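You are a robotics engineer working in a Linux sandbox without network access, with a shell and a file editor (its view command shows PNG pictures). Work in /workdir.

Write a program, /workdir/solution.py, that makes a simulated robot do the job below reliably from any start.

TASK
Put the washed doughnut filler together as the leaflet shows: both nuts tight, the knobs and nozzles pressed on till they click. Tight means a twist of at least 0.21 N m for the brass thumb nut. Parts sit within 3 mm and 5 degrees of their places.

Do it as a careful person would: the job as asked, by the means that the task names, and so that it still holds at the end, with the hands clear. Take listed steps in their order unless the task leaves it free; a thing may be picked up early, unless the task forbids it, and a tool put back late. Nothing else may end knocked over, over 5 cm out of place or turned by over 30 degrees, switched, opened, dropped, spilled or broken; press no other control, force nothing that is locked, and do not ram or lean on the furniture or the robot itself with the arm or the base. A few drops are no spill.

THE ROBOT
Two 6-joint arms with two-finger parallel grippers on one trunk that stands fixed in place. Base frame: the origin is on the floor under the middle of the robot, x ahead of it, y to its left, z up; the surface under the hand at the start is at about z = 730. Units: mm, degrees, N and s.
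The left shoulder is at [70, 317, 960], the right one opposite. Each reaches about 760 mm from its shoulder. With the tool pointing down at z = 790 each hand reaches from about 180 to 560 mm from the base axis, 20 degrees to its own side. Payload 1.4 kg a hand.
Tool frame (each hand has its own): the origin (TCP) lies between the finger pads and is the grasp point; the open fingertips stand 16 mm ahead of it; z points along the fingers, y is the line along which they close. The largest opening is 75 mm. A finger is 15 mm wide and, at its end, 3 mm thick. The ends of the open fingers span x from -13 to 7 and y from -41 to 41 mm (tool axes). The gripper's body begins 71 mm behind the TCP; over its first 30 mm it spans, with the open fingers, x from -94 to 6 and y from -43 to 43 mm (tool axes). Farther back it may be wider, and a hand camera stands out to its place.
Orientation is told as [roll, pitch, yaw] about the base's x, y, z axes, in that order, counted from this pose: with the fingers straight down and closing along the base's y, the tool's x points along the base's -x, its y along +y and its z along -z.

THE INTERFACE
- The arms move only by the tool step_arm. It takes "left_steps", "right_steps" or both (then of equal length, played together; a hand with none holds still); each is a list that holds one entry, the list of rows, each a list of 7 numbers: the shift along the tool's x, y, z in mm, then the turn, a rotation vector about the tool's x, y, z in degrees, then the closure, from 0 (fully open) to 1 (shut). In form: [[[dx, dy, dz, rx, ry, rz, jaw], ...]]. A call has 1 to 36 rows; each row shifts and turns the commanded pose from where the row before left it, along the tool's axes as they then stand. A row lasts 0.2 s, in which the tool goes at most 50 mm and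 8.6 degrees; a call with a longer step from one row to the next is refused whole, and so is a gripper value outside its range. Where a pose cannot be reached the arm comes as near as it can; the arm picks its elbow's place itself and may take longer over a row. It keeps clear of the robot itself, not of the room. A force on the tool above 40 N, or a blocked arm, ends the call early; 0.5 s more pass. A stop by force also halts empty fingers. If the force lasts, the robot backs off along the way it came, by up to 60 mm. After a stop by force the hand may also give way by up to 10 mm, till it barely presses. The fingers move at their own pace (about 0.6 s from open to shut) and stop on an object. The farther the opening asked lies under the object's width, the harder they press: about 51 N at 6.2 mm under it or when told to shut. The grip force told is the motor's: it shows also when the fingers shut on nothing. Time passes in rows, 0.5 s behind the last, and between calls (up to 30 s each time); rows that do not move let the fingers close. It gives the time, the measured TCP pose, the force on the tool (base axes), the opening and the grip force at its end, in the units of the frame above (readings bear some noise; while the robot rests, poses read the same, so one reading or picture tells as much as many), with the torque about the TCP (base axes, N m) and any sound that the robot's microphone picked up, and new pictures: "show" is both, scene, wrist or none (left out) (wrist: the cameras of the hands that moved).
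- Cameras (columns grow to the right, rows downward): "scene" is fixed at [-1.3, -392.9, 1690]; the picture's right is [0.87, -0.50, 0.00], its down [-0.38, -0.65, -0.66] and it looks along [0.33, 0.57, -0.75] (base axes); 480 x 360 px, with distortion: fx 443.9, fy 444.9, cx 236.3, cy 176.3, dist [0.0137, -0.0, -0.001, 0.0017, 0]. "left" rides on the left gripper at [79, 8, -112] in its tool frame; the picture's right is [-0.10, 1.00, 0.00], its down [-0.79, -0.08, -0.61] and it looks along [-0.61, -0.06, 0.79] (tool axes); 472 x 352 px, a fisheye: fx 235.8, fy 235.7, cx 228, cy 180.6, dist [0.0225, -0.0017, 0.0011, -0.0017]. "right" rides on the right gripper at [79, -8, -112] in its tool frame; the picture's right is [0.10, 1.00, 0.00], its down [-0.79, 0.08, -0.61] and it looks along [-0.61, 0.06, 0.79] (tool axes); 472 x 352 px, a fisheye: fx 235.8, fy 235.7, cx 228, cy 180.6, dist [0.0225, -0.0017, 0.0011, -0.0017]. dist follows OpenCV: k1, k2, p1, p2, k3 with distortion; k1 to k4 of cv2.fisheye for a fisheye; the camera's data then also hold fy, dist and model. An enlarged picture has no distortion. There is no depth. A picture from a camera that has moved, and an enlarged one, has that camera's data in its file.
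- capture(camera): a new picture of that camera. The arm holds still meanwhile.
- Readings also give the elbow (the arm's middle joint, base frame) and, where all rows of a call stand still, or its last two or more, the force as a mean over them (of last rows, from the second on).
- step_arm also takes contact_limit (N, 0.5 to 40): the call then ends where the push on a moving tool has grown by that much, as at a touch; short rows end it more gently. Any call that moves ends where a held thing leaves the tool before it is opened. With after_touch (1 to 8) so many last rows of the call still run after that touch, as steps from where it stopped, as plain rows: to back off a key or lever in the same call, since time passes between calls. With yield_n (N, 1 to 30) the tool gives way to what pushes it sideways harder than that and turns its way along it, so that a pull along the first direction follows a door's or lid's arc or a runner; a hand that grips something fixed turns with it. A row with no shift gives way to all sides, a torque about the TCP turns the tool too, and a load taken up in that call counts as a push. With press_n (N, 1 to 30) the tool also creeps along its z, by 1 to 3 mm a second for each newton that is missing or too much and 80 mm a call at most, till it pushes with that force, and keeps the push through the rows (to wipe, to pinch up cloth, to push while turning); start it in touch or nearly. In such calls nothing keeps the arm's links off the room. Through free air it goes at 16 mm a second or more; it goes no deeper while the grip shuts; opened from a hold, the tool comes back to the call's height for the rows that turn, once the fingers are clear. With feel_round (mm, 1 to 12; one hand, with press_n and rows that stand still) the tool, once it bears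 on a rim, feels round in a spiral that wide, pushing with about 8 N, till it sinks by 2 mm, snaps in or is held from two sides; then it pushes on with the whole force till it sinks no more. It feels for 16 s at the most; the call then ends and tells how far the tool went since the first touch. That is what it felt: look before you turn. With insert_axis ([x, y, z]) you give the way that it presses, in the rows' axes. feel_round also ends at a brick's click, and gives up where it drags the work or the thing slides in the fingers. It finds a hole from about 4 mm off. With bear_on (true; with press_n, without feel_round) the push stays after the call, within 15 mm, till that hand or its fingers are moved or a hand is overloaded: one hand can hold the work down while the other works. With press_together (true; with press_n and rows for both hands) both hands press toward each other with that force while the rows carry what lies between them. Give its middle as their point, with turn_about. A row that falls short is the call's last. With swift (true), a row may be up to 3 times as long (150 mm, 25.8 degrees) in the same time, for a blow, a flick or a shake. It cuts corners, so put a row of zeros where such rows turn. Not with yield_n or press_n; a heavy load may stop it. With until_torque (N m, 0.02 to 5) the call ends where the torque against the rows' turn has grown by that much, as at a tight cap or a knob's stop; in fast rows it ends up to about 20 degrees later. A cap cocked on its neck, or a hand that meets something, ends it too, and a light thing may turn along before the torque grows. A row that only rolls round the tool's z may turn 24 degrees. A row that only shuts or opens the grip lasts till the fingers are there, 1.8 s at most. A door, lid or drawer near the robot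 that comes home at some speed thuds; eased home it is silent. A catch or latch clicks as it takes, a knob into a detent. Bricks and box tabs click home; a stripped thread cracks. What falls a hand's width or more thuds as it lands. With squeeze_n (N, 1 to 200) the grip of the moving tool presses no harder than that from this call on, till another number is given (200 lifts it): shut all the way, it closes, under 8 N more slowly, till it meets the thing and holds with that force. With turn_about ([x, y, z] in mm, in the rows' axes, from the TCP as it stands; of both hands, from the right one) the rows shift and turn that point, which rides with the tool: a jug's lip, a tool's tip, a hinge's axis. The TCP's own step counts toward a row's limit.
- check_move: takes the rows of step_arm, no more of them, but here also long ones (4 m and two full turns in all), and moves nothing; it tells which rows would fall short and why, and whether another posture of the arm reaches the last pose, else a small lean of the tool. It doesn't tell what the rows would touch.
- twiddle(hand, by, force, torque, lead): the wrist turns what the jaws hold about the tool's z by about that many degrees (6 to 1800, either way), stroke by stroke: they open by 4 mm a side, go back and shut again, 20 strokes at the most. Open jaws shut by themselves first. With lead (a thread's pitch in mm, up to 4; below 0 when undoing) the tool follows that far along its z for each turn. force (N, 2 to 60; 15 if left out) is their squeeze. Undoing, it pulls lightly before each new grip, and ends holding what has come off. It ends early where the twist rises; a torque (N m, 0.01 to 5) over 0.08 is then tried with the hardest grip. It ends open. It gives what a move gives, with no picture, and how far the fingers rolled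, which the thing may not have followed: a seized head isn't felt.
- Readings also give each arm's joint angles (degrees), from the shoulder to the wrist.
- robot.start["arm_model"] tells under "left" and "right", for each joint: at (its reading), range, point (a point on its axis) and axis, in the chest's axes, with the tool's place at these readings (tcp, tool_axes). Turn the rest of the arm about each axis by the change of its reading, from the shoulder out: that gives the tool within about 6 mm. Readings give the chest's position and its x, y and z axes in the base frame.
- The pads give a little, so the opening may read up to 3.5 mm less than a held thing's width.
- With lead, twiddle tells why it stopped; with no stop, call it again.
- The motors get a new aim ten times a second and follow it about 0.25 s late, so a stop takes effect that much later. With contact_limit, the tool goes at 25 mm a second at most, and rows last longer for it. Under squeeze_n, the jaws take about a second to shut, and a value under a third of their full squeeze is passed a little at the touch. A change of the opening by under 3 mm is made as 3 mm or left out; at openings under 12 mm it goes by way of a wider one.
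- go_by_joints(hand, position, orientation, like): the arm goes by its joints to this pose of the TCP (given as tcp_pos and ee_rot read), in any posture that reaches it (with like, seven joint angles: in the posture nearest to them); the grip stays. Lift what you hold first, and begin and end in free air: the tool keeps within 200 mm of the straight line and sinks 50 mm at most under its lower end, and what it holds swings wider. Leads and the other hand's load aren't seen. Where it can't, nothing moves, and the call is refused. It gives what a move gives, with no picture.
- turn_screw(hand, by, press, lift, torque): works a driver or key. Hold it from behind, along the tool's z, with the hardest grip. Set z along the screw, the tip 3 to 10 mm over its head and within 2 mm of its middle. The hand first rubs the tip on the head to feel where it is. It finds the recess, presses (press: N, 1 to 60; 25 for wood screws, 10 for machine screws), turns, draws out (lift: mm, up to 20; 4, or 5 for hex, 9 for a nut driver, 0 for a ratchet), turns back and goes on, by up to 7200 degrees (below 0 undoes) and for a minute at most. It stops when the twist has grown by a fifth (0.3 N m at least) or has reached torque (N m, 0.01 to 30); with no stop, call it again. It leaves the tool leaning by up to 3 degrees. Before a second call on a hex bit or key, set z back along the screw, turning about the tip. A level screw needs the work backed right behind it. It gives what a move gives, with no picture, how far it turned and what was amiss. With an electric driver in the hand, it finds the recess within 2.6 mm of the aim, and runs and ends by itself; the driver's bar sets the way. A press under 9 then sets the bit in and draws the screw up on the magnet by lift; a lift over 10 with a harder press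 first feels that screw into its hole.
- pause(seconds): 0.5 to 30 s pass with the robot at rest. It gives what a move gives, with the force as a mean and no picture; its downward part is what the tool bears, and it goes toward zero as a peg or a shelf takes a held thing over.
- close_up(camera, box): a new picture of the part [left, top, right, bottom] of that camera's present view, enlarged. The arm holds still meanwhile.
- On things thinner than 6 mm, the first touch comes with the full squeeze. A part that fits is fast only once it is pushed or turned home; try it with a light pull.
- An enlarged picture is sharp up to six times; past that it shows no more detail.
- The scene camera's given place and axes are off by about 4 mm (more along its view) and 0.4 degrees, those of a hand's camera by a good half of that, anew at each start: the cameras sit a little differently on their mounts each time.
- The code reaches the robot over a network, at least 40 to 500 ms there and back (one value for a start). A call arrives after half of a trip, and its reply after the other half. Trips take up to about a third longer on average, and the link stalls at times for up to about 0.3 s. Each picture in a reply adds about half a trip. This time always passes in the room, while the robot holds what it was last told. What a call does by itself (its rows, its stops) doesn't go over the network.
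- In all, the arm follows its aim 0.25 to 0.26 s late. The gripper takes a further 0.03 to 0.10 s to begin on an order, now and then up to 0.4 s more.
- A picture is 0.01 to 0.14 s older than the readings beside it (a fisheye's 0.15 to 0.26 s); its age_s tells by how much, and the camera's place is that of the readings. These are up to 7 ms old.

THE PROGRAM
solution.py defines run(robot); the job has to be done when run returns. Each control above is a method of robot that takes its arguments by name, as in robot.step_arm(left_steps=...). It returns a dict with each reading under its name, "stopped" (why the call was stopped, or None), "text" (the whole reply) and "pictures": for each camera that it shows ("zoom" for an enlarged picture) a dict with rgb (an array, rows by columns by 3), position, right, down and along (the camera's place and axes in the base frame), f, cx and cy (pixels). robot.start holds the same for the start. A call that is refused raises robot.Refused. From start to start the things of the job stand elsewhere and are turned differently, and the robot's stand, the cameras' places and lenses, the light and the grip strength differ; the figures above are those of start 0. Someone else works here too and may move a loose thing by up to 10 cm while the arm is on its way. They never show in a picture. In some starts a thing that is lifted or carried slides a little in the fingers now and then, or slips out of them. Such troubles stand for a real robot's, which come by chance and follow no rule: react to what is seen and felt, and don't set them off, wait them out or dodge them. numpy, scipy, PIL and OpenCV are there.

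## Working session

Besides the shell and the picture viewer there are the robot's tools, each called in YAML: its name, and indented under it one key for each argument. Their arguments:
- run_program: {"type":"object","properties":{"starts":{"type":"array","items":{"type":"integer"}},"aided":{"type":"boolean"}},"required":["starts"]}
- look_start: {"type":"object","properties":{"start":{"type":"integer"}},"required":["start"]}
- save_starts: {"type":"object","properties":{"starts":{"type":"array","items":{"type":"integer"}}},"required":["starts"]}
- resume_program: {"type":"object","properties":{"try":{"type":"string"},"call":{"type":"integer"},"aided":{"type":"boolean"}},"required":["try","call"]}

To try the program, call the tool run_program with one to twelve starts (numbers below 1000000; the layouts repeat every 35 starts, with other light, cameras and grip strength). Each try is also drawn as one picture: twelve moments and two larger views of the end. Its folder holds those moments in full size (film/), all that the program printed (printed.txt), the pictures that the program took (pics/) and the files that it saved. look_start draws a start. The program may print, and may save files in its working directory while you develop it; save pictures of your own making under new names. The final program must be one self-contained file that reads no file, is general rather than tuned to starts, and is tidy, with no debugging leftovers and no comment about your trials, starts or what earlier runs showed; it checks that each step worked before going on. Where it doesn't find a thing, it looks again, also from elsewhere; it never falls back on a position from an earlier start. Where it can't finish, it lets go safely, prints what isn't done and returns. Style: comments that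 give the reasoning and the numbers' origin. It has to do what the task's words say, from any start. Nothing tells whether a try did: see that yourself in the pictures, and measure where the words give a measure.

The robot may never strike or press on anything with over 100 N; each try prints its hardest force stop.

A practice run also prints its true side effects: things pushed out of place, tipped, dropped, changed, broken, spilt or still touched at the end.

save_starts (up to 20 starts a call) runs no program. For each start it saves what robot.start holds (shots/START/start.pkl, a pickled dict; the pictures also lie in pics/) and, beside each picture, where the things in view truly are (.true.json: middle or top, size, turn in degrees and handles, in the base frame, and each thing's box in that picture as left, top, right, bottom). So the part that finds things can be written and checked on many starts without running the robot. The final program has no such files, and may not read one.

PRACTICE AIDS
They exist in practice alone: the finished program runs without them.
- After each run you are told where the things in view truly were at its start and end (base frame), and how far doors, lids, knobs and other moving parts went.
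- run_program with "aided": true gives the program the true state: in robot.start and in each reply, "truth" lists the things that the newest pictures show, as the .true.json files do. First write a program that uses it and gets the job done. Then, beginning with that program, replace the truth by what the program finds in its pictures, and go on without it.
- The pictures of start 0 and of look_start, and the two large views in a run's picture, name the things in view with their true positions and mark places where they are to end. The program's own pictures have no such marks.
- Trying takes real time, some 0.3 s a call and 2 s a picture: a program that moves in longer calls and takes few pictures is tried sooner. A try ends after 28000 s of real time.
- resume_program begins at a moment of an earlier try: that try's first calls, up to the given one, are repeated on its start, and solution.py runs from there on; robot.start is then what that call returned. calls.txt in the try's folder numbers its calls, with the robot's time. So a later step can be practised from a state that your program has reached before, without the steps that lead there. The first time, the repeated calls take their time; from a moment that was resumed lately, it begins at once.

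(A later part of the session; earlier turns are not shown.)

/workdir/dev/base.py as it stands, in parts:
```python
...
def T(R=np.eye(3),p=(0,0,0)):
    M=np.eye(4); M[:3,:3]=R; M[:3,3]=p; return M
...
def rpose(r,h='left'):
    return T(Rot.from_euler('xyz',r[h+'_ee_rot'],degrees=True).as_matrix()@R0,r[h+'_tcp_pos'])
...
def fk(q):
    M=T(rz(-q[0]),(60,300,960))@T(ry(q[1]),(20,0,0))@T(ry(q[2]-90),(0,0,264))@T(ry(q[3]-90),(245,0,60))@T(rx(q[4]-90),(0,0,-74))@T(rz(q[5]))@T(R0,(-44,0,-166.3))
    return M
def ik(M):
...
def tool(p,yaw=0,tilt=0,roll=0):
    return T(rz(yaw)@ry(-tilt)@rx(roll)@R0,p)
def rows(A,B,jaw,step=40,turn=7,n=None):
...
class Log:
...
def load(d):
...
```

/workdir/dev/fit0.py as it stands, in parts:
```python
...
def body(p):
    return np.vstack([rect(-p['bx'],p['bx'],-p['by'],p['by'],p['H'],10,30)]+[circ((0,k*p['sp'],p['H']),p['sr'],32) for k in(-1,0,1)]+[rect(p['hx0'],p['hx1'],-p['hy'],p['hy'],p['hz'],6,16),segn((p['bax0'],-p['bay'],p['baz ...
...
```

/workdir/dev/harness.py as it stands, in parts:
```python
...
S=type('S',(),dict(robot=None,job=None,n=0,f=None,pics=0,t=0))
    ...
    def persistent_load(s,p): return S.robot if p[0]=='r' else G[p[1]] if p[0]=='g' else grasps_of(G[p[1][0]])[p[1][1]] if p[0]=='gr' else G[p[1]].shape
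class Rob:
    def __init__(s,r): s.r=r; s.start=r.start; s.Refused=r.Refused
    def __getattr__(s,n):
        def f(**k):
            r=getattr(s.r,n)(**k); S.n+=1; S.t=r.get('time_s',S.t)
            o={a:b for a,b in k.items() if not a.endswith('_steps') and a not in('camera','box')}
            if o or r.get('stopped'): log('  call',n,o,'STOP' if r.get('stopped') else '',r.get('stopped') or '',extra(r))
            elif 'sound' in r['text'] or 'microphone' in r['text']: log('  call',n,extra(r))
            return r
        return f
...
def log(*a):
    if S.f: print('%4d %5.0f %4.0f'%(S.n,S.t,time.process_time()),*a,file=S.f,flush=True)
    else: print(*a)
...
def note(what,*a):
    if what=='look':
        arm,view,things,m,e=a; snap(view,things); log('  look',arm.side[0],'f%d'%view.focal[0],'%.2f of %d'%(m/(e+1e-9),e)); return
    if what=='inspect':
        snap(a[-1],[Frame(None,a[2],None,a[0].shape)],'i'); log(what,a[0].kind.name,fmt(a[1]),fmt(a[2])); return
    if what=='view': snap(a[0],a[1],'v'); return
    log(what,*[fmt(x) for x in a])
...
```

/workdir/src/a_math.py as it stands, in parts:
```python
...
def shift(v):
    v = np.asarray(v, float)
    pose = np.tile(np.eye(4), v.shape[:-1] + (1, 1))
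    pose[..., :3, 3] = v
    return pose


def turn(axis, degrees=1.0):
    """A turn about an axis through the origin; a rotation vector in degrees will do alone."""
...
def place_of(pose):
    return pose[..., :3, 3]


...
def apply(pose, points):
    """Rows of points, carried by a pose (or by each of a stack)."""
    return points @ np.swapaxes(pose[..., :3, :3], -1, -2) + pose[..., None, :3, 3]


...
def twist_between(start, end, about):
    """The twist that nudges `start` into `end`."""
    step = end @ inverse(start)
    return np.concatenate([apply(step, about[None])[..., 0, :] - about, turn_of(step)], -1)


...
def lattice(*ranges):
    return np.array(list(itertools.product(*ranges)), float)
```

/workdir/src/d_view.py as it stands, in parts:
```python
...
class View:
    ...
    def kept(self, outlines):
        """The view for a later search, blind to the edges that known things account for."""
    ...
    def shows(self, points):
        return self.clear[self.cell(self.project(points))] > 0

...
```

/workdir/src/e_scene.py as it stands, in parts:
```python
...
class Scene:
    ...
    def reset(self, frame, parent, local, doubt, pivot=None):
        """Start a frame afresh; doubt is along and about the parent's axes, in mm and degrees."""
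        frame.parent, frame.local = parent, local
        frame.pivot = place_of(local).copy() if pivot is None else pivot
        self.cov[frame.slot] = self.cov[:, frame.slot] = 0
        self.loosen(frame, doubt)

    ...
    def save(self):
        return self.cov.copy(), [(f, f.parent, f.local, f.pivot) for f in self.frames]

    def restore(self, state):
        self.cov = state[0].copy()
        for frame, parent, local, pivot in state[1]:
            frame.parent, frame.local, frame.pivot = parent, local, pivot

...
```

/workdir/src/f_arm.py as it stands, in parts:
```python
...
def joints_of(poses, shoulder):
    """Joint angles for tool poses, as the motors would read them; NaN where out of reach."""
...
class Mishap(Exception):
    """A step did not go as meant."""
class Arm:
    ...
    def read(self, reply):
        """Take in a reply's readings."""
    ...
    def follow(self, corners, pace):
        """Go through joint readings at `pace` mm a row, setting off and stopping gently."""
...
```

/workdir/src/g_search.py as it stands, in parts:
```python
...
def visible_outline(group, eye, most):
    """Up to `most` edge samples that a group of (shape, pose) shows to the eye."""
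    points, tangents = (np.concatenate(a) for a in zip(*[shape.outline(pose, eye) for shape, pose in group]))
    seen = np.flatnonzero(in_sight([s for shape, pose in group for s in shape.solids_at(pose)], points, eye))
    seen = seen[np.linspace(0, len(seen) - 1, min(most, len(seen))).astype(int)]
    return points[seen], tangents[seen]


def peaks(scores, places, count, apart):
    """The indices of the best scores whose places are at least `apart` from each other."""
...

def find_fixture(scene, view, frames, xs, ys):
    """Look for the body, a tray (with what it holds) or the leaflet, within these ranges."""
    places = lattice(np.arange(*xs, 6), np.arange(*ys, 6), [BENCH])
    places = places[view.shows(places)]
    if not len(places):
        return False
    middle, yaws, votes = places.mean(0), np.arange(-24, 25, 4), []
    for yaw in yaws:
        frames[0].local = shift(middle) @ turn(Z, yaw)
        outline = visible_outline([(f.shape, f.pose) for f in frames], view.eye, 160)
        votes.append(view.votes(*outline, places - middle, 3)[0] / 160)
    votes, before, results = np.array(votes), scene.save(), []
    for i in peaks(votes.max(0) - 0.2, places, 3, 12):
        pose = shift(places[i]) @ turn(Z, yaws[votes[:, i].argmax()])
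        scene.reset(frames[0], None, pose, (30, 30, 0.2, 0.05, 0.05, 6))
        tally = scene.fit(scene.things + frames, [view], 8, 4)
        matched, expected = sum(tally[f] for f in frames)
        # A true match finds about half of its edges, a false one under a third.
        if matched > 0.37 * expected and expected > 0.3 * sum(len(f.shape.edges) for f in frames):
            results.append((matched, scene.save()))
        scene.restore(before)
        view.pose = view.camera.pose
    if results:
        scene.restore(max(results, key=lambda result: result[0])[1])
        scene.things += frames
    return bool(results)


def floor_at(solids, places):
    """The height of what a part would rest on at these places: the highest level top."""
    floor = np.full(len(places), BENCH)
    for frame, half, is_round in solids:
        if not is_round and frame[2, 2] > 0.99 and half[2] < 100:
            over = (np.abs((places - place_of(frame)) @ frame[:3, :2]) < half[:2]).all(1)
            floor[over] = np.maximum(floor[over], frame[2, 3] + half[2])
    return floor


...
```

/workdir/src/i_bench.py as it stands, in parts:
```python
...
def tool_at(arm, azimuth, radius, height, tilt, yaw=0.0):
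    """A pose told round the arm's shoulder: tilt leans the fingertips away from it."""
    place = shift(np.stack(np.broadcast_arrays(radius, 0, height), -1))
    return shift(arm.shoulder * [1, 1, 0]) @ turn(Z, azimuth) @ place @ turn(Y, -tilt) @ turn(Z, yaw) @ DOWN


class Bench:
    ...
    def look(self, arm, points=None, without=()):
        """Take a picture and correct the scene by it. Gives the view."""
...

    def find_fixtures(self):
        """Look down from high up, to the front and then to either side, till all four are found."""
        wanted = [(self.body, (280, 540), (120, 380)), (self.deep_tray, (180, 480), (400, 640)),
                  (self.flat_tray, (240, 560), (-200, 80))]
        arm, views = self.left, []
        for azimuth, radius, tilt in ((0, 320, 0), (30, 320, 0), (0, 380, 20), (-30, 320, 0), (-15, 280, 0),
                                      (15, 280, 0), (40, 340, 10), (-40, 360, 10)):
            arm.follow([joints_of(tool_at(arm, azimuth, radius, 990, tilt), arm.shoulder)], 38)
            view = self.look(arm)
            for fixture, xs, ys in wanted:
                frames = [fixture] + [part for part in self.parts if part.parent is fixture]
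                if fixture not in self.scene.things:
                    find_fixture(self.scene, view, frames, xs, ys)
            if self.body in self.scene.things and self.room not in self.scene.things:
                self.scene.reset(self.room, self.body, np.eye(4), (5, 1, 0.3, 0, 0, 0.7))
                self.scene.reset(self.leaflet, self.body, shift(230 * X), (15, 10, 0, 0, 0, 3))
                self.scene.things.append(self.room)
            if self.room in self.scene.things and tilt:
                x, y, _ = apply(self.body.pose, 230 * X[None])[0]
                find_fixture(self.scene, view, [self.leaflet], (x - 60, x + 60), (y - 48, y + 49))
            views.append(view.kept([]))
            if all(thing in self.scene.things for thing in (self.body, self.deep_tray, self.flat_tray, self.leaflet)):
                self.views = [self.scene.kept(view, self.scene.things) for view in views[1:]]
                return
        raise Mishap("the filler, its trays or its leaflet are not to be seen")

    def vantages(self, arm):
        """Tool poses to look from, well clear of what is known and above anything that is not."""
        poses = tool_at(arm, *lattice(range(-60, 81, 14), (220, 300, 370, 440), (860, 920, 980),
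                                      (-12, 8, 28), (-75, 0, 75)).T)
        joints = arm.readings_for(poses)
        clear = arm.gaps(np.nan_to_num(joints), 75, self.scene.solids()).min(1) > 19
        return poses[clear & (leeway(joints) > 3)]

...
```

run_program:
  starts: [0]

```text
start 0: the program ran to its end; ended at 33 s after 17 calls; force stops 0; side effects: none; picture: runs/010_start0/film.png
truly, at the start (base frame, mm): red valve ball middle [333.0, 684.0, 739.0], turned 103.0 degrees; steel barrel middle [405.0, 674.0, 760.0], turned 5.0 degrees; white piston middle [451.0, 578.0, 796.0], turned -92.0 degrees; steel barrel middle [541.0, 325.0, 760.0], turned 101.0 degrees; white piston middle [449.0, 523.0, 796.0], turned -92.0 degrees; red valve ball middle [497.0, 623.0, 739.0], turned -59.0 degrees; steel barrel middle [283.0, 666.0, 760.0], turned 23.0 degrees; white piston middle [448.0, 468.0, 796.0], turned -92.0 degrees; grey clamp plate middle [405.0, -45.0, 760.0], turned 0.0 degrees; red press bar middle [405.0, -113.0, 760.0], turned 0.0 degrees; black knob middle [286.0, 583.0, 763.0], turned -92.0 degrees; white nozzle middle [312.0, 29.0, 750.0], turned -90.0 degrees; black knob middle [284.0, 528.0, 762.0], turned -92.0 degrees; white nozzle middle [312.0, 84.0, 750.0], turned -90.0 degrees; black knob middle [283.0, 473.0, 762.0], turned -92.0 degrees; white nozzle middle [447.0, 83.0, 750.0], turned -90.0 degrees
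truly, at the end (base frame, mm): red valve ball middle [333.0, 684.0, 739.0], turned 103.0 degrees; steel barrel middle [405.0, 674.0, 760.0], turned 5.0 degrees; white piston middle [451.0, 578.0, 796.0], turned -92.0 degrees; white piston middle [449.0, 523.0, 796.0], turned -92.0 degrees; steel barrel middle [283.0, 666.0, 760.0], turned 23.0 degrees; white piston middle [448.0, 468.0, 796.0], turned -92.0 degrees; grey clamp plate middle [405.0, -45.0, 760.0], turned 0.0 degrees; red press bar middle [405.0, -113.0, 760.0], turned 0.0 degrees; black knob middle [286.0, 583.0, 763.0], turned -92.0 degrees; white nozzle middle [312.0, 29.0, 750.0], turned -90.0 degrees; black knob middle [284.0, 528.0, 762.0], turned -92.0 degrees; white nozzle middle [312.0, 84.0, 750.0], turned -90.0 degrees; black knob middle [283.0, 473.0, 762.0], turned -92.0 degrees; white nozzle middle [447.0, 83.0, 750.0], turned -90.0 degrees; brass thumb nut middle [556.0, 114.0, 738.0], turned -160.0 degrees; brass thumb nut middle [186.0, 105.0, 738.0], turned -56.0 degrees
robot); job.prepare(); checkpoint(job,'prepared')
                          ~~~~~~~~~~~^^
  File "/workdir/src/j_job.py", line 33, in prepare
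    self.find_fixtures()
    ~~~~~~~~~~~~~~~~~~^^
  File "/workdir/src/i_bench.py", line 87, in find_fixtures
    raise Mishap("the filler, its trays or its leaflet are not to be seen")
harness.Mishap: the filler, its trays or its leaflet are not to be seen
```

```bash
cd /workdir; cat runs/010_start0/dev.log; cat > tmp/sh.py <<'E'
import sys,glob,cv2,numpy as np
# sh.py run first last [cols] [scale]
run=glob.glob('/workdir/runs/%03d_start%s'%(int(sys.argv[1].split(':')[0]),(sys.argv[1].split(':')+['*'])[1]))[0]
sel=sys.argv[2]
fs=sorted(glob.glob(run+'/ov/*.jpg'))
def keep(f):
    b=f.split('/')[-1][:-4]; n=int(b[:4])
    if sel=='i': return b.endswith('i')
    for p in sel.split(','):
        a=p.split('-')
        if int(a[0])<=n<=int(a[-1]): return True
fs=[f for f in fs if keep(f)]
cols=int(sys.argv[3]) if len(sys.argv)>3 else 3; w=int(sys.argv[4]) if len(sys.argv)>4 else 500
ims=[]
for f in fs:
    im=cv2.imread(f); s=w/im.shape[1]; im=cv2.resize(im,None,fx=s,fy=s,interpolation=cv2.INTER_AREA); im=cv2.convertScaleAbs(im,alpha=1.25)
    cv2.putText(im,f.split('/')[-1][:-4],(4,16),0,.55,(0,255,255),2); ims.append(im)
h=max(i.shape[0] for i in ims); ims=[np.pad(i,((0,h-i.shape[0]),(0,w-i.shape[1]),(0,0))) for i in ims]
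while len(ims)%cols: ims.append(ims[0]*0)
cv2.imwrite('/workdir/tmp/s.png',np.vstack([np.hstack(ims[i:i+cols]) for i in range(0,len(ims),cols)]))
E
python tmp/sh.py 10 0-9 2 600
```

```text
   3     6    1   look l f235 0.00 of 0
   5    11    3   look l f235 0.52 of 669
   7    15    4   look l f235 0.64 of 791
   9    19    4   look l f235 0.61 of 1305
  11    21    5   look l f235 0.64 of 1736
  13    24    5   look l f235 0.63 of 1525
  15    28    5   look l f235 0.66 of 901
  17    32    6   look l f235 0.67 of 971
  17    32    6 Traceback (most recent call last):
  File "/workdir/dev/harness.py", line 87, in run
    job=S.job=Job(robot); job.prepare(); checkpoint(job,'prepared')
                          ~~~~~~~~~~~^^
  File "/workdir/src/j_job.py", line 33, in prepare
    self.find_fixtures()
    ~~~~~~~~~~~~~~~~~~^^
  File "/workdir/src/i_bench.py", line 87, in find_fixtures
    raise Mishap("the filler, its trays or its leaflet are not to be seen")
harness.Mishap: the filler, its trays or its leaflet are not to be seen
```

View /workdir/tmp/s.png

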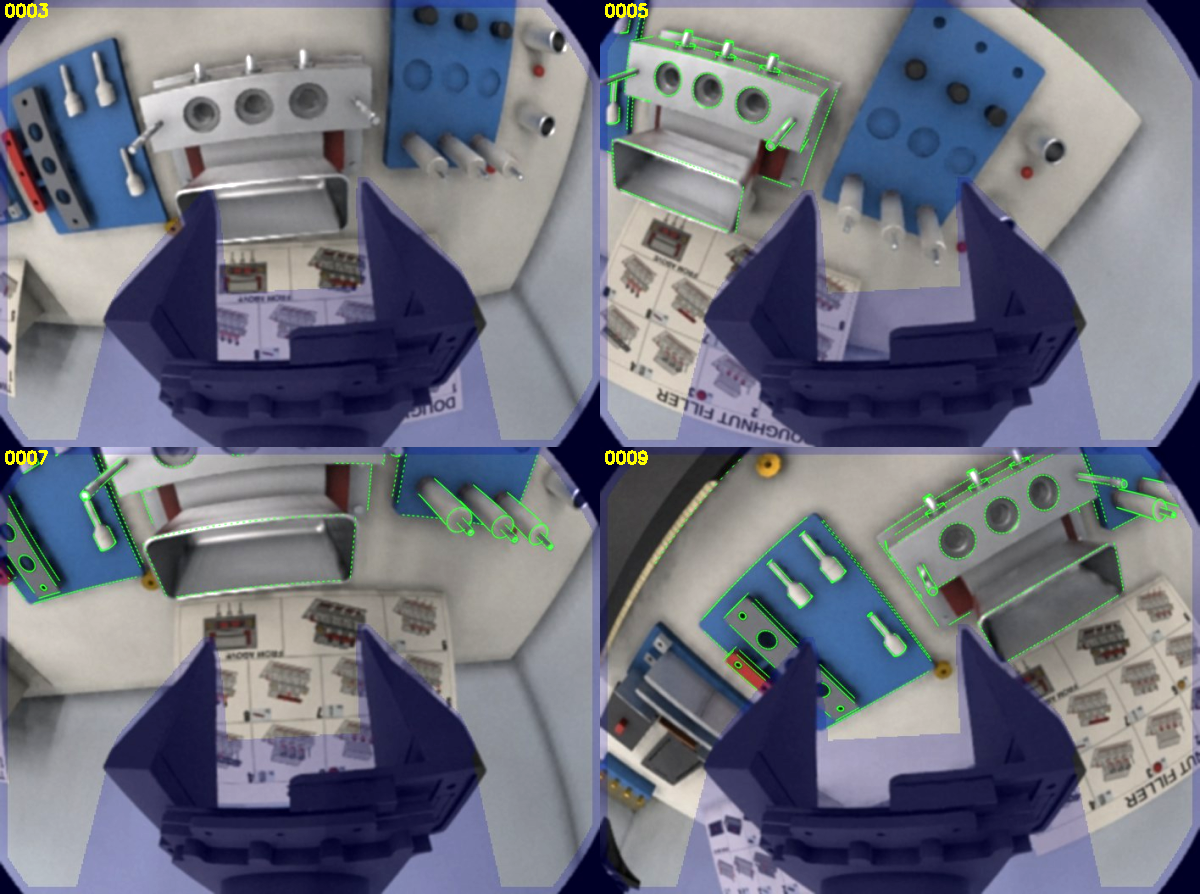

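```bash
cd /workdir; python - <<'E'
p='/workdir/src/g_search.py'; s=open(p).read()
a=s.index('def find_fixture'); b=s.index('def floor_at')
s=s[:a]+'''def find_fixture(scene, views, frames, xs, ys):
    """Look for the body, a tray (with what it holds) or the leaflet, within these ranges."""
    places = lattice(np.arange(*xs, 6), np.arange(*ys, 6), [BENCH])
    places = places[np.any([view.shows(places) for view in views], 0)]
    if not len(places):
        return
    middle, yaws, votes = places.mean(0), np.arange(-24, 25, 4), []
    for yaw in yaws:
        frames[0].local = shift(middle) @ turn(Z, yaw)
        group = [(frame.shape, frame.pose) for frame in frames]
        sums, counts = np.sum([view.votes(*visible_outline(group, view.eye, 160), places - middle, 3)
                               for view in views], 0)
        votes.append(sums / np.maximum(160, counts.max()))
    votes, before, results = np.array(votes), scene.save(), []
    for i in peaks(votes.max(0) - 0.15, places, 3, 12):
        pose = shift(places[i]) @ turn(Z, yaws[votes[:, i].argmax()])
        scene.reset(frames[0], None, pose, (30, 30, 0.2, 0.05, 0.05, 6))
        tally = scene.fit(scene.things + frames, views, 8, 4)
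        matched, expected = sum(tally[frame] for frame in frames)
        note("fixture", frames[0].pose, votes[:, i].max(), matched, expected)
        # A true match finds about half of its edges, a false one under a third.
        if matched > 0.37 * expected and expected > 0.3 * sum(len(frame.shape.edges) for frame in frames):
            results.append((matched, scene.save()))
        scene.restore(before)
    if results:
        scene.restore(max(results, key=lambda result: result[0])[1])
        scene.things += frames
    for view in views:
        view.pose = view.camera.pose


'''+s[b:]
open(p,'w').write(s)
p='/workdir/src/i_bench.py'; s=open(p).read()
a=s.index('    def find_fixtures'); b=s.index('    def vantages')
s=s[:a]+'''    def find_fixtures(self):
        """Look down from high up, to the front and to either side, till all four are found."""
        scene, arm = self.scene, self.left
        wanted = [(self.body, (280, 540), (120, 380)), (self.deep_tray, (180, 480), (400, 640)),
                  (self.flat_tray, (240, 560), (-200, 80))]
        for azimuth, radius, tilt in ((25, 320, 0), (0, 320, 0), (-30, 320, 0), (-30, 380, 18), (-5, 380, 18),
                                      (30, 380, 18), (15, 280, 0), (-15, 280, 0), (40, 340, 8), (-40, 340, 8)):
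            arm.follow([joints_of(tool_at(arm, azimuth, radius, 990, tilt), arm.shoulder)], 38)
            view, was_lost = self.look(arm), self.body not in scene.things
            for fixture, xs, ys in wanted:
                if fixture not in scene.things:
                    held = [part for part in self.parts if part.parent is fixture]
                    find_fixture(scene, [view], [fixture] + held, xs, ys)
            if self.body not in scene.things:
                continue
            if was_lost:
                scene.reset(self.room, self.body, np.eye(4), (5, 1, 0.3, 0, 0, 0.7))
                scene.things.append(self.room)
            self.keep(view)
            if len(self.views) >= 3 and all(fixture in scene.things for fixture, _, _ in wanted):
                x, y, _ = apply(self.body.pose, 230 * X[None])[0]    # the leaflet stands behind the filler
                find_fixture(scene, self.views, [self.leaflet], (x - 60, x + 60), (y - 48, y + 49))
            if self.leaflet in scene.things:
                self.views = [scene.kept(view, scene.things) for view in self.views]
                return
        raise Mishap("the filler, its trays or its leaflet are not to be seen")

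'''+s[b:]
open(p,'w').write(s)
E
```

```text
(no output)
```

run_program:
  starts: [0]

```text
start 0: the program ran to its end; ended at 59 s after 21 calls; force stops 0; side effects: none; picture: runs/011_start0/film.png
truly, at the start (base frame, mm): red valve ball middle [333.0, 684.0, 739.0], turned 103.0 degrees; steel barrel middle [405.0, 674.0, 760.0], turned 5.0 degrees; white piston middle [451.0, 578.0, 796.0], turned -92.0 degrees; steel barrel middle [541.0, 325.0, 760.0], turned 101.0 degrees; white piston middle [449.0, 523.0, 796.0], turned -92.0 degrees; red valve ball middle [497.0, 623.0, 739.0], turned -59.0 degrees; steel barrel middle [283.0, 666.0, 760.0], turned 23.0 degrees; white piston middle [448.0, 468.0, 796.0], turned -92.0 degrees; grey clamp plate middle [405.0, -45.0, 760.0], turned 0.0 degrees; red press bar middle [405.0, -113.0, 760.0], turned 0.0 degrees; black knob middle [286.0, 583.0, 763.0], turned -92.0 degrees; white nozzle middle [312.0, 29.0, 750.0], turned -90.0 degrees; black knob middle [284.0, 528.0, 762.0], turned -92.0 degrees; white nozzle middle [312.0, 84.0, 750.0], turned -90.0 degrees; black knob middle [283.0, 473.0, 762.0], turned -92.0 degrees; white nozzle middle [447.0, 83.0, 750.0], turned -90.0 degrees
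truly, at the end (base frame, mm): red valve ball middle [333.0, 684.0, 739.0], turned 103.0 degrees; steel barrel middle [405.0, 674.0, 760.0], turned 5.0 degrees; white piston middle [451.0, 578.0, 796.0], turned -92.0 degrees; white piston middle [449.0, 523.0, 796.0], turned -92.0 degrees; steel barrel middle [283.0, 666.0, 760.0], turned 23.0 degrees; white piston middle [448.0, 468.0, 796.0], turned -92.0 degrees; grey clamp plate middle [405.0, -45.0, 760.0], turned 0.0 degrees; red press bar middle [405.0, -113.0, 760.0], turned 0.0 degrees; black knob middle [286.0, 583.0, 763.0], turned -92.0 degrees; white nozzle middle [312.0, 29.0, 750.0], turned -90.0 degrees; black knob middle [284.0, 528.0, 762.0], turned -92.0 degrees; white nozzle middle [312.0, 84.0, 750.0], turned -90.0 degrees; black knob middle [283.0, 473.0, 762.0], turned -92.0 degrees; white nozzle middle [447.0, 83.0, 750.0], turned -90.0 degrees; brass thumb nut middle [556.0, 114.0, 738.0], turned -160.0 degrees; brass thumb nut middle [186.0, 105.0, 738.0], turned -56.0 degrees
robot); job.prepare(); checkpoint(job,'prepared')
                          ~~~~~~~~~~~^^
  File "/workdir/src/j_job.py", line 33, in prepare
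    self.find_fixtures()
    ~~~~~~~~~~~~~~~~~~^^
  File "/workdir/src/i_bench.py", line 88, in find_fixtures
    raise Mishap("the filler, its trays or its leaflet are not to be seen")
harness.Mishap: the filler, its trays or its leaflet are not to be seen
```

```bash
cd /workdir; cat runs/011_start0/dev.log | grep -v look | head -30; df -h . | tail -1; ls runs/011_start0/pics | head -8; cat runs/011_start0/pics/$(ls runs/011_start0/pics | grep json | tail -1)
```

```text
   3     5    1 fixture (374.8,276.8,730.0|z -0.00,0.00,1.00|x 1.00,-0.01,0.00) 0.47 314.75 597.00
   3     5    1 fixture (374.5,263.4,730.0|z -0.00,0.00,1.00|x 1.00,-0.00,0.00) 0.37 170.68 579.00
   3     5    1 fixture (366.3,275.3,730.0|z -0.00,0.00,1.00|x 1.00,-0.01,0.00) 0.35 173.31 596.00
   3     5    2 fixture (287.7,531.1,730.0|z -0.00,-0.00,1.00|x 1.00,-0.05,0.00) 0.46 420.00 618.00
   3     5    2 fixture (284.7,476.9,730.0|z -0.00,-0.00,1.00|x 1.00,-0.04,0.00) 0.29 265.31 588.00
   3     5    2 fixture (288.7,531.9,730.0|z -0.00,-0.00,1.00|x 1.00,-0.06,0.00) 0.26 419.08 618.00
   5     9    3 fixture (397.8,-47.8,730.1|z -0.00,-0.00,1.00|x 1.00,-0.02,0.00) 0.57 525.29 695.00
   5     9    3 fixture (398.3,-39.3,730.0|z -0.00,-0.00,1.00|x 1.00,-0.02,0.00) 0.52 215.26 707.00
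   5     9    3 fixture (400.6,-45.3,730.1|z -0.00,-0.00,1.00|x 1.00,-0.01,0.00) 0.47 519.45 694.00
   7    13    4 fixture (622.5,325.3,730.0|z -0.00,0.00,1.00|x 1.00,-0.01,0.00) 0.43 87.05 285.00
   7    13    5 fixture (615.7,235.2,730.0|z -0.00,0.00,1.00|x 1.00,-0.04,0.00) 0.41 88.18 270.00
   7    13    5 fixture (620.7,224.0,730.0|z -0.00,-0.00,1.00|x 1.00,-0.00,0.00) 0.40 81.65 283.00
   9    18    6 fixture (621.0,325.9,730.0|z -0.00,-0.00,1.00|x 1.00,-0.01,0.00) 0.43 138.60 448.00
   9    18    7 fixture (613.7,229.5,730.0|z -0.00,-0.00,1.00|x 1.00,-0.01,0.00) 0.42 122.42 420.00
   9    18    7 fixture (613.6,240.2,730.0|z -0.00,0.00,1.00|x 1.00,-0.08,0.00) 0.42 141.94 450.00
  11    23    8 fixture (621.0,326.1,730.0|z -0.00,-0.00,1.00|x 1.00,-0.01,0.00) 0.43 173.17 589.00
  11    23    9 fixture (613.4,333.9,730.0|z -0.00,0.00,1.00|x 1.00,-0.00,0.00) 0.41 175.84 541.00
  11    23   10 fixture (616.8,239.5,730.0|z 0.00,0.00,1.00|x 1.00,-0.10,-0.00) 0.41 143.51 570.00
  13    29   11 fixture (621.1,327.3,730.0|z -0.00,-0.00,1.00|x 1.00,-0.01,0.00) 0.46 212.33 725.00
  13    29   12 fixture (613.2,333.3,730.0|z -0.00,0.00,1.00|x 1.00,-0.02,0.00) 0.43 205.09 676.00
  13    29   13 fixture (617.0,240.7,730.0|z -0.00,0.00,1.00|x 1.00,-0.09,0.00) 0.43 185.99 693.00
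  15    34   14 fixture (621.1,327.7,730.0|z -0.00,-0.00,1.00|x 1.00,-0.01,0.00) 0.43 220.46 767.00
  15    34   15 fixture (614.3,335.5,730.0|z -0.00,0.00,1.00|x 1.00,0.01,0.00) 0.41 232.67 725.00
  15    34   16 fixture (617.7,239.8,730.0|z 0.00,0.00,1.00|x 1.00,-0.09,-0.00) 0.39 187.89 780.00
  17    41   18 fixture (621.0,327.9,730.0|z -0.00,-0.00,1.00|x 1.00,-0.01,0.00) 0.43 244.13 850.00
  17    41   19 fixture (614.3,335.7,730.0|z -0.00,0.00,1.00|x 1.00,0.01,-0.00) 0.41 266.82 817.00
  17    41   21 fixture (612.6,240.8,730.0|z -0.00,0.00,1.00|x 0.99,-0.12,0.00) 0.37 192.01 820.00
  19    49   23 fixture (621.0,329.2,730.0|z -0.00,-0.00,1.00|x 1.00,-0.01,0.00) 0.44 285.38 976.00
  19    49   24 fixture (614.3,336.3,730.0|z 0.00,0.00,1.00|x 1.00,0.00,-0.00) 0.42 311.94 938.00
  19    49   25 fixture (612.4,241.2,730.0|z -0.00,0.00,1.00|x 0.99,-0.12,0.00) 0.39 217.03 927.00
/dev/vda        252G  2.1G   80G   3% /
000_left.json
000_left.png
000_right.json
000_right.png
000_scene.json
000_scene.png
003_left.json
003_left.png
{"position": [252.6, 149.1, 1088.7], "right": [0.7112, 0.7029, 0.0084], "down": [0.4861, -0.5004, 0.7165], "along": [0.5078, -0.5055, -0.6975], "f": 235.8, "cx": 228.0, "cy": 180.6, "fy": 235.7, "dist": [0.0225, -0.0017, 0.0011, -0.0017], "model": "fisheye", "age_s": 0.223}
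```

```bash
cd /workdir; sed -i 's/(y - 48, y + 49))/(y - 140, y + 140))/' src/i_bench.py
python - <<'E'
p='/workdir/dev/harness.py'; s=open(p).read()
s=s.replace('''    def __init__(s,r): s.r=r; s.start=r.start; s.Refused=r.Refused
''','''    def __init__(s,r):
        s.r=r; s.start=r.start; s.Refused=r.Refused; s.f=None if isinstance(r,Replay) else open('log.pkl','wb'); s.dump('start',{},r.start)
    def dump(s,n,k,r):
        if not s.f: return
        r=dict(r); r['pictures']={c:{**p,'rgb':cv2.imencode('.png',p['rgb'])[1]} for c,p in r.get('pictures',{}).items()}
        pickle.dump((n,k,r),s.f); s.f.flush()
''')
s=s.replace("S.n+=1; S.t=","s.dump(n,k,r); S.n+=1; S.t=")
s=s.replace('class Rob:','''class Replay:
    """Gives back a run's replies in order, whatever is asked."""
    Refused=KeyError
    def __init__(s,d): s.f=open(d+'/log.pkl','rb'); s.start=s.next()[2]
    def next(s):
        n,k,r=pickle.load(s.f)
        for p in r['pictures'].values(): p['rgb']=cv2.imdecode(p['rgb'],1)
        return n,k,r
    def __getattr__(s,n):
        def f(**k):
            m,_,r=s.next(); assert m==n,(m,n); return r
        return f
def replay(d,ck=None):
    """A job on a replayed run, from its start or from a checkpoint of that same run."""
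    d=glob.glob('/workdir/runs/'+d)[0]; rp=Replay(d); S.robot=Rob(rp); S.n=0
    if ck is None: S.job=Job(S.robot); return S.job
    job=restore(d+'/ck_%s.pkl'%ck); first=int(open(d+'/dev.log').readline().split()[0]) if rp.start.get('time_s',1)>0 else 0
    for _ in range(S.n-first): pickle.load(rp.f)
    return job
class Rob:''')
open(p,'w').write(s)
E
```

```text
(no output)
```

run_program:
  starts: [0]

```text
start 0: the program ran to its end; ended at 432 s after 231 calls; force stops 0; side effects: none; picture: runs/012_start0/film.png
truly, at the start (base frame, mm): red valve ball middle [333.0, 684.0, 739.0], turned 103.0 degrees; steel barrel middle [405.0, 674.0, 760.0], turned 5.0 degrees; white piston middle [451.0, 578.0, 796.0], turned -92.0 degrees; steel barrel middle [541.0, 325.0, 760.0], turned 101.0 degrees; white piston middle [449.0, 523.0, 796.0], turned -92.0 degrees; red valve ball middle [497.0, 623.0, 739.0], turned -59.0 degrees; steel barrel middle [283.0, 666.0, 760.0], turned 23.0 degrees; white piston middle [448.0, 468.0, 796.0], turned -92.0 degrees; grey clamp plate middle [405.0, -45.0, 760.0], turned 0.0 degrees; red press bar middle [405.0, -113.0, 760.0], turned 0.0 degrees; black knob middle [286.0, 583.0, 763.0], turned -92.0 degrees; white nozzle middle [312.0, 29.0, 750.0], turned -90.0 degrees; black knob middle [284.0, 528.0, 762.0], turned -92.0 degrees; white nozzle middle [312.0, 84.0, 750.0], turned -90.0 degrees; black knob middle [283.0, 473.0, 762.0], turned -92.0 degrees; white nozzle middle [447.0, 83.0, 750.0], turned -90.0 degrees
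truly, at the end (base frame, mm): red valve ball middle [374.0, 275.0, 786.0], turned 34.0 degrees; steel barrel middle [375.0, 330.0, 827.0], turned -28.0 degrees; white piston middle [451.0, 578.0, 796.0], turned -92.0 degrees; steel barrel middle [541.0, 325.0, 760.0], turned 101.0 degrees; white piston middle [449.0, 523.0, 796.0], turned -92.0 degrees; red valve ball middle [376.0, 220.0, 786.0], turned -88.0 degrees; steel barrel middle [347.0, 272.0, 822.0], turned 105.0 degrees; white piston middle [448.0, 468.0, 796.0], turned -92.0 degrees; grey clamp plate middle [405.0, -45.0, 760.0], turned 0.0 degrees; red press bar middle [405.0, -113.0, 760.0], turned 0.0 degrees; black knob middle [286.0, 583.0, 763.0], turned -92.0 degrees; white nozzle middle [312.0, 29.0, 750.0], turned -90.0 degrees; black knob middle [284.0, 528.0, 762.0], turned -92.0 degrees; white nozzle middle [312.0, 84.0, 750.0], turned -90.0 degrees; black knob middle [283.0, 473.0, 762.0], turned -92.0 degrees; white nozzle middle [447.0, 83.0, 750.0], turned -90.0 degrees
Traceback (most recent call last):
  File "/workdir/dev/harness.py", line 112, in run
    body(job)
    ~~~~^^^^^
  File "solution.py", line 6, in body
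    job.fill(seat); H.checkpoint(job,'s%02d'%i)
    ~~~~~~~~^^^^^^
  File "/workdir/src/j_job.py", line 126, in fill
    raise Mishap("no grasp")
harness.Mishap: no grasp
```

```bash
cd /workdir; cat runs/012_start0/dev.log | grep -v -e fixture -e '  look' | cut -c1-330 | head -90
```

```text
   7    13    5 scan 686 9 0.02 0.01
  28    56    8 inspect ball [0.47] (494.7,668.4,739.6|z -0.00,-0.00,1.00|x 1.00,-0.00,0.00)
  31    63    9 inspect ball [0.35] (336.0,686.6,738.9|z -0.00,-0.00,1.00|x 1.00,-0.00,0.00)
  34    70    9 inspect ball [0.48] (502.0,621.7,740.0|z 0.00,0.00,1.00|x 1.00,-0.00,-0.00)
  37    79   12 inspect nut [0.59 0.59 0.59 0.35] (555.0,109.9,736.9|z 0.01,-0.00,1.00|x 1.00,0.00,-0.01)
  40    84   12 inspect nut [0.56 0.55 0.55 0.49] (181.0,104.1,737.7|z -0.01,-0.00,1.00|x 1.00,0.00,0.01)
  43   105   27 inspect barrel [0.47 0.41 0.15 0.07] (409.1,675.0,759.0|z 0.00,0.01,1.00|x 1.00,-0.00,-0.00)
  46   111   27 inspect barrel [0.28 0.21 0.17 0.11] (540.5,321.9,760.3|z 0.01,0.01,1.00|x 1.00,0.00,-0.01)
  49   116   28 inspect barrel [0.47 0.41 0.22 0.06] (285.3,668.1,758.5|z -0.01,0.01,1.00|x 1.00,-0.00,0.01)
  52   125   29 inspect barrel [0.20 0.14 0.38 0.38] (172.1,-155.7,762.1|z -0.89,0.01,0.45|x -0.45,-0.09,-0.89)
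  52   125   29 CHECKPOINT prepared call 52
  52   125   29 plan ball(336.6,686.0,738.9|z -0.00,-0.00,1.00|x 1.00,0.00,0.00) [2.27 1.97 2.91] (-1.0,0.0,11.5|z 0.00,0.00,-1.00|x -1.00,0.00,0.00)
  56   135   29 pick ball(336.6,686.5,738.7|z -0.00,-0.00,1.00|x 1.00,0.01,0.00) (335.1,683.9,749.9|z 0.09,0.15,-0.98|x -0.49,-0.86,-0.17)
  65   148   29 gripped 17.10 19.00
  69   156   30 inhand [-0.07 -0.03 -0.34 -0.    0.03 -0.  ]
  75   164   30 inhand [-0.01 -0.01 -0.52  0.    0.06 -0.  ]
  81   172   30 hover [ -0.87  -0.6   10.7    0.07 -19.68   0.38]
  87   178   31 placed [ -0.   0. -20.   0.  -0.  -0.]
  87   178   31 CHECKPOINT s00 call 87
  87   178   31 plan ball(494.0,668.9,739.4|z -0.00,-0.00,1.00|x 1.00,0.01,0.00) [2.34 2.95] (-1.0,0.0,11.5|z 0.00,0.00,-1.00|x -1.00,0.00,0.00)
  91   185   31 pick ball(494.6,668.5,739.5|z -0.00,0.00,1.00|x 1.00,0.01,0.00) (488.3,666.7,749.0|z 0.48,0.13,-0.87|x -0.83,-0.23,-0.50)
  97   195   31 gripped 17.10 19.00
 101   203   32 inhand [-0.45 -0.   -0.36  0.    0.04 -0.  ]
 103   206   32 inhand [-0.44  0.02 -0.42  0.    0.05 -0.  ]
 109   214   32 hover [  0.19  -0.33  11.11   0.43 -20.62   0.09]
 118   224   32 placed [ -0.01   0.   -20.     0.     0.    -0.  ]
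 118   224   32 CHECKPOINT s01 call 118
 118   224   32 plan ball(501.8,621.7,739.8|z 0.00,0.00,1.00|x 1.00,-0.00,-0.00) [3.00] (-1.0,0.0,11.5|z 0.00,0.00,-1.00|x -1.00,0.00,0.00)
 122   232   33 pick ball(502.2,621.6,739.7|z 0.00,0.00,1.00|x 1.00,-0.00,-0.00) (497.5,620.4,750.2|z 0.33,0.09,-0.94|x -0.91,-0.24,-0.34)
 135   250   33 gripped 17.10 19.00
 139   259   34 inhand [-1.34 -0.01 -1.   -0.    0.02  0.  ]
 144   266   34 inhand [-1.31  0.   -1.12  0.    0.04 -0.  ]
 150   273   34 hover [  0.49   0.45  11.04   0.03 -20.06  -0.63]
 160   289   34 placed [ -0.01   0.   -20.    -0.    -0.     0.  ]
 160   289   34 CHECKPOINT s02 call 160
 160   289   35 plan barrel(285.1,667.6,758.4|z -0.01,0.01,1.00|x 1.00,0.00,0.01) [0.04 0.00 inf] (-3.0,0.0,24.0|z 0.00,0.00,-1.00|x -1.00,0.00,0.00)
 164   297   35 pick barrel(285.6,668.0,758.5|z -0.01,-0.00,1.00|x 1.00,0.01,0.01) (282.4,668.0,782.5|z 0.01,0.00,-1.00|x -1.00,-0.01,-0.01)
 174   313   35 gripped 35.20 36.00
 178   321   36 inhand [ 0.11 -0.04 -0.4  -0.02 -0.06 -0.  ]
 185   331   36 inhand [ 0.18 -0.06 -0.56 -0.03 -0.05 -0.  ]
 191   338   36 hover [ 0.29  0.1   7.84  0.22  0.04 -0.03]
 192   356   36   call step_arm {'press_n': 5, 'feel_round': 3, 'insert_axis': [-0.0016610836671836697, -0.0033826441700874343, 0.9999928992345202]}   the left tool went since the first touch: [0.2, 1.0, -0.1] F=[-0.38, 0.11, 4.66] T=[0.09, -0.1, 0.03] w=35.2
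 192   356   36 pressed  [ 4.56  1.64  0.85 -0.45 -1.08 -0.73]
 196   360   37 placed [ 4.51  1.64  0.77 -0.17 -1.14 -0.73]
 196   360   37 CHECKPOINT s03 call 196
 196   360   37 plan barrel(409.0,674.5,758.6|z -0.00,0.01,1.00|x 1.00,-0.00,0.00) [0.24 inf] (-4.3,0.0,23.4|z 0.17,0.00,-0.98|x -0.98,0.00,-0.17)
 200   368   38 pick barrel(408.9,674.3,758.6|z -0.00,0.00,1.00|x 1.00,-0.00,0.00) (404.6,675.6,782.0|z 0.17,-0.05,-0.98|x -0.95,0.26,-0.18)
 209   382   38 gripped 34.90 36.00
 213   390   38 inhand [ 0.39 -0.06  0.07 -0.2  -0.58  0.03]
 220   399   38 inhand [ 0.35 -0.05  0.01 -0.22 -0.74  0.04]
 226   407   38 hover [ -0.25  -0.17   8.26  -0.06   0.22 -45.31]
 227   426   38   call step_arm {'press_n': 5, 'feel_round': 3, 'insert_axis': [0.15791715899588765, 0.005968468654927649, 0.9874343260574722]}   the left tool went since the first touch: [-0.6, -0.3, 0.0] F=[-0.65, -0.05, 4.78] T=[-0.03, 0.09, 0.07] w=34.7
 227   426   38 pressed  [  0.61   0.62  -5.29   1.07  -0.88 -45.91]
 231   430   39 placed [  0.91   0.4   -4.79   0.94   0.77 -45.92]
 231   430   39 CHECKPOINT s04 call 231
 231   430   39 plan barrel(169.4,-154.7,762.0|z -0.89,-0.07,0.45|x -0.44,-0.09,-0.89) [inf] (1.6,0.0,7.6|z 0.17,0.00,0.98|x 0.98,0.00,-0.17)
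 231   430   39 Traceback (most recent call last):
  File "/workdir/dev/harness.py", line 112, in run
    body(job)
    ~~~~^^^^^
  File "solution.py", line 6, in body
    job.fill(seat); H.checkpoint(job,'s%02d'%i)
    ~~~~~~~~^^^^^^
  File "/workdir/src/j_job.py", line 126, in fill
    raise Mishap("no grasp")
harness.Mishap: no grasp
```

```bash
cd /workdir; cat > tmp/tr.py <<'E'
import sys; sys.path.insert(0,'/workdir/dev')
from harness import *
d=glob.glob('/workdir/runs/'+sys.argv[1])[0]; a,b=map(int,sys.argv[2:4])
rp=Replay(d)
def rp_(r):
    M=shift(r['left_tcp_pos']); M[:3,:3]=Rotation.from_euler('xyz',r['left_ee_rot'],degrees=True).as_matrix()@DOWN[:3,:3]; return M
cur=rp_(rp.start); cmd=cur.copy(); sh=np.array([60.,300,960]); i=int(open(d+'/dev.log').readline().split()[0]) if rp.start['time_s']>0 else 0
while i<b:
    n,k,r=rp.next(); i+=1
    if 'left_tcp_pos' not in r: continue
    c0=cmd.copy()
    for row in k.get('left_steps',[[]])[0]: cmd=cmd@shift(row[:3])@turn(row[3:6])
    new=rp_(r)
    if i>=a: print(i,len(k.get('left_steps',[[]])[0]),'t%.1f'%r['time_s'],'ask',twist_between(c0,cmd,place_of(c0)).round(1),'got',twist_between(cur,new,place_of(cur)).round(1),'cmd-q',(joints_of(cmd,sh)-joints_of(new,sh)).round(2),r.get('left_contact_force'))
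    cur=new
E
python tmp/tr.py 012_start0 160 193
```

```text
161 1 t292.4 ask [ 0.  0.  0. -0.  0. -0.] got [-0.3  0.2 -0.2  0.1 -0.  -0.1] cmd-q [-0.04  0.28 -0.02  0.65  0.04 -0.01] [0.5, 0.1, 0.0]
162 18 t297.0 ask [-78.2 457.7 -29.8   2.4  18.9   2.4] got [-81.8 456.6 -30.5   2.7  20.3   2.6] cmd-q [ 0.24  0.22 -0.22 -0.25 -0.48 -0.45] [-0.7, -0.5, 0.6]
165 4 t300.3 ask [  3.8   1.7 -22.1   0.   -1.4  -0. ] got [  4.9   5.8 -20.1   0.2  -1.8   0.2] cmd-q [-0.03 -0.2   1.09 -0.79 -0.27 -0.4 ] [-0.2, 0.7, 0.6]
166 3 t301.9 ask [-1.3 -4.1 -2.1 -0.2  0.4 -0.2] got [-3.8 -7.1 -8.8 -0.8  0.7 -0.2] cmd-q [-0.11 -0.59  0.12 -0.15 -0.17 -0.3 ] [0.5, 1.2, 0.6]
167 3 t303.4 ask [ 2.6  2.9  6.8  0.7 -0.3  0. ] got [ 3.1  2.7  6.8  0.9 -0.5 -0.3] cmd-q [-0.03 -0.27 -0.43  0.37 -0.17 -0.09] [2.6, 4.8, -0.9]
168 5 t305.3 ask [ -0.4   1.  -25.   -0.2   0.2   0.3] got [  1.3   2.6 -17.5   0.1  -0.2   0.1] cmd-q [ 0.    0.41  0.21 -0.46 -0.05  0.07] [0.3, -0.2, 1.6]
169 3 t306.8 ask [-1.8 -1.7 -7.5 -0.3  0.4  0.2] got [-1.7 -2.1 -8.3 -0.3  0.2  0.1] cmd-q [-0.    0.56 -0.23 -0.04  0.07  0.18] [2.1, 3.5, -0.1]
170 1 t307.9 ask [-0.   0.4  0.8 -0.   0.2  0.1] got [-1.3 -0.4 -1.4 -0.3  0.2  0.4] cmd-q [-0.14  0.4  -0.48  0.14  0.19  0.04] [-2.0, -1.6, 0.0]
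171 1 t309.1 ask [ 1.3  0.8  2.2  0.3 -0.  -0.3] got [0.7 1.9 1.5 0.4 0.  0. ] cmd-q [-0.25  0.26 -0.39  0.3   0.09 -0.14] [2.1, 2.3, -0.4]
172 1 t310.2 ask [ 0.6 -1.1  0.7 -0.1 -0.  -0.3] got [ 0.6 -1.8  0.1 -0.4  0.3 -0.3] cmd-q [-0.15 -0.05  0.01 -0.19 -0.04 -0.21] [-1.1, -0.8, 0.7]
173 1 t311.4 ask [-0.   0.7  0.6  0.3 -0.3  0. ] got [ 0.3  0.4 -1.   0.4 -0.2  0. ] cmd-q [-0.03 -0.16 -0.2   0.17 -0.23 -0.31] [-0.4, 0.0, -0.7]
174 1 t313.2 ask [ 0. -0. -0.  0.  0.  0.] got [-0.4 -0.3 -0.1 -0.2  0.1 -0. ] cmd-q [-0.06 -0.27 -0.03 -0.12 -0.19 -0.27] [-1.0, -0.1, 0.6]
175 5 t315.1 ask [ 0.2 -1.  34.9 -0.  -0.  -0. ] got [-1.2 -3.5 25.8 -0.8  0.5 -0. ] cmd-q [-0.04 -1.26 -0.5   0.41 -0.15 -0.27] [-0.4, 0.5, -3.5]
176 24 t321.0 ask [  92.2 -398.6   54.    -2.2    1.3   -1.2] got [  93.3 -399.    63.5   -1.7    0.7   -1.1] cmd-q [ 0.36 -0.01 -0.41  0.15  0.48 -0.7 ] [-1.0, 0.3, -1.9]
179 4 t324.4 ask [  3.    2.9 -12.3  -0.5   0.7   0. ] got [  2.3   5.2 -12.5   0.1   0.9  -0.4] cmd-q [ 0.32 -0.12 -0.34 -0.08 -0.1  -0.24] [-4.3, 0.8, -2.5]
180 3 t326.0 ask [ 0.6 -2.4  0.2 -0.6 -0.2  0.4] got [ 2.8 -0.8 -0.7 -0.3 -0.5  0.3] cmd-q [ 0.2  -0.41 -0.09  0.2  -0.41 -0.03] [0.2, -0.6, -2.8]
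181 1 t327.1 ask [-2.3 -1.6  0.9 -0.3  0.3  0.1] got [-1.1 -1.8  0.7 -0.4  0.2  0.2] cmd-q [ 0.16 -0.59  0.14  0.22 -0.31 -0.1 ] [-1.5, -0.1, -2.7]
182 1 t328.3 ask [-1.2  0.2  0.2  0.1  0.1 -0.1] got [-1.  -0.1 -0.8 -0.1  0.3 -0. ] cmd-q [ 0.09 -0.92  0.32  0.13 -0.1  -0.14] [-1.4, -0.5, -1.3]
183 1 t329.4 ask [-0.2  0.3  1.   0.2 -0.2 -0.1] got [-0.5  0.1 -0.3 -0.  -0.1  0.1] cmd-q [-0.   -1.08  0.2   0.28  0.1  -0.26] [1.1, 0.2, -1.7]
184 1 t330.6 ask [ 0.3  0.1  1.3  0.2 -0.1 -0.2] got [-0.2  0.3  1.1  0.2 -0.1 -0.1] cmd-q [-0.04 -1.02  0.06  0.33  0.1  -0.33] [1.1, -0.1, -3.1]
186 1 t332.5 ask [ 0.7 -0.2 -0.9 -0.  -0.1 -0. ] got [-0.3 -1.1 -0.2 -0.  -0.  -0. ] cmd-q [ 0.12 -0.81 -0.08  0.21  0.09 -0.49] [1.4, 0.0, -1.9]
187 1 t333.6 ask [ 1.   0.9 -0.7 -0.  -0.1 -0. ] got [-0.   0.9 -0.1  0.  -0.   0.1] cmd-q [ 0.13 -0.59 -0.25  0.12  0.07 -0.6 ] [-0.5, 0.6, -1.0]
188 1 t334.8 ask [ 1.  -0.  -0.6 -0.  -0.1 -0.1] got [ 0.7 -0.7 -0.1 -0.  -0.1 -0.3] cmd-q [ 0.27 -0.46 -0.31  0.09  0.05 -0.54] [-0.4, -0.5, -2.1]
189 1 t335.9 ask [ 0.3  0.7 -0.5 -0.   0.   0.2] got [-0.2  0.8  0.3 -0.2  0.   0.2] cmd-q [ 0.17 -0.23 -0.44  0.04  0.23 -0.45] [-0.8, 0.0, -1.8]
190 1 t337.0 ask [ 0.5 -0.1 -0.8  0.2  0.  -0. ] got [ 0.7  0.2 -0.7  0.1 -0.   0. ] cmd-q [ 0.08 -0.21 -0.43  0.06  0.31 -0.36] [-2.4, 0.1, -2.2]
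191 1 t338.1 ask [-0.2 -0.3 -0.1  0.1  0.  -0. ] got [ 0.1 -0.3 -0.3  0.3  0.1  0. ] cmd-q [ 0.17 -0.34 -0.3  -0.01  0.1  -0.46] [-1.2, -0.1, -2.2]
192 10 t356.2 ask [-0.  0.  0. -0.  0.  0.] got [ 3.9  1.9 -6.9 -0.6 -1.2 -0.7] cmd-q [-0.34 -0.66 -1.36  2.54  0.68  0.76] [-1.6, -1.4, 4.2]
193 1 t358.0 ask [ 0. -0.  0. -0.  0.  0.] got [-0.3 -0.5  0.9 -0.1  0.   0.1] cmd-q [-0.32 -0.51 -1.35  2.4   0.77  0.63] [-0.8, -0.2, 0.1]
```

```bash
cd /workdir; cp solution.py tmp/sol_h.py; cat > solution.py <<'E'
import sys; sys.path.insert(0,'/workdir/dev')
from base import *
def run(robot):
    robot=Log(robot); cur=rpose(robot.start)
    def play(Ms,**k):
        nonlocal cur
        rs=[]
        for M in Ms: rs+=rows(cur,M,0,n=1); cur=M
        return robot.step_arm(left_steps=[rs],**k)
    def go(M):
        nonlocal cur
        robot.step_arm(left_steps=[rows(cur,M,0)]); cur=M
    def sh(v): return T(p=v)@cur
    go(tool((330,400,1000),15)); go(tool((370,330,930),0))
    # A: steps and creep
    for v in ((0,0,-20),(20,0,0),(0,20,0),(0,0,20),(-20,0,0),(0,-20,0)):
        play([sh(np.array(v)*s) for s in (.25,.75,1)])
        for i in range(4): play([cur])
        robot.pause(seconds=3)
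    # B: small steps
    for ax in np.eye(3):
        for s in (1,-1):
            for i in range(6): play([sh(ax*s)])
    # C: slow approach, and dither
    for v in ((0,0,-20),(20,0,0),(0,20,0),(0,0,20),(-20,0,0),(0,-20,0)):
        play([sh(np.array(v)*s) for s in np.linspace(0,1,13)[1:]]); play([cur]*3)
        c=cur.copy(); q=ik(c)
        play([fk(q+np.array([1,1,1,1,1,1])*a) for a in (1,1,-.8,-.8,.6,.6,-.4,-.4,.3,.3,-.2,-.2,.1,.1,0)]); play([cur]*3)
    # D: press in free air
    for i in range(3): play([cur]*3,press_n=5)
E
```

```text
(no output)
```

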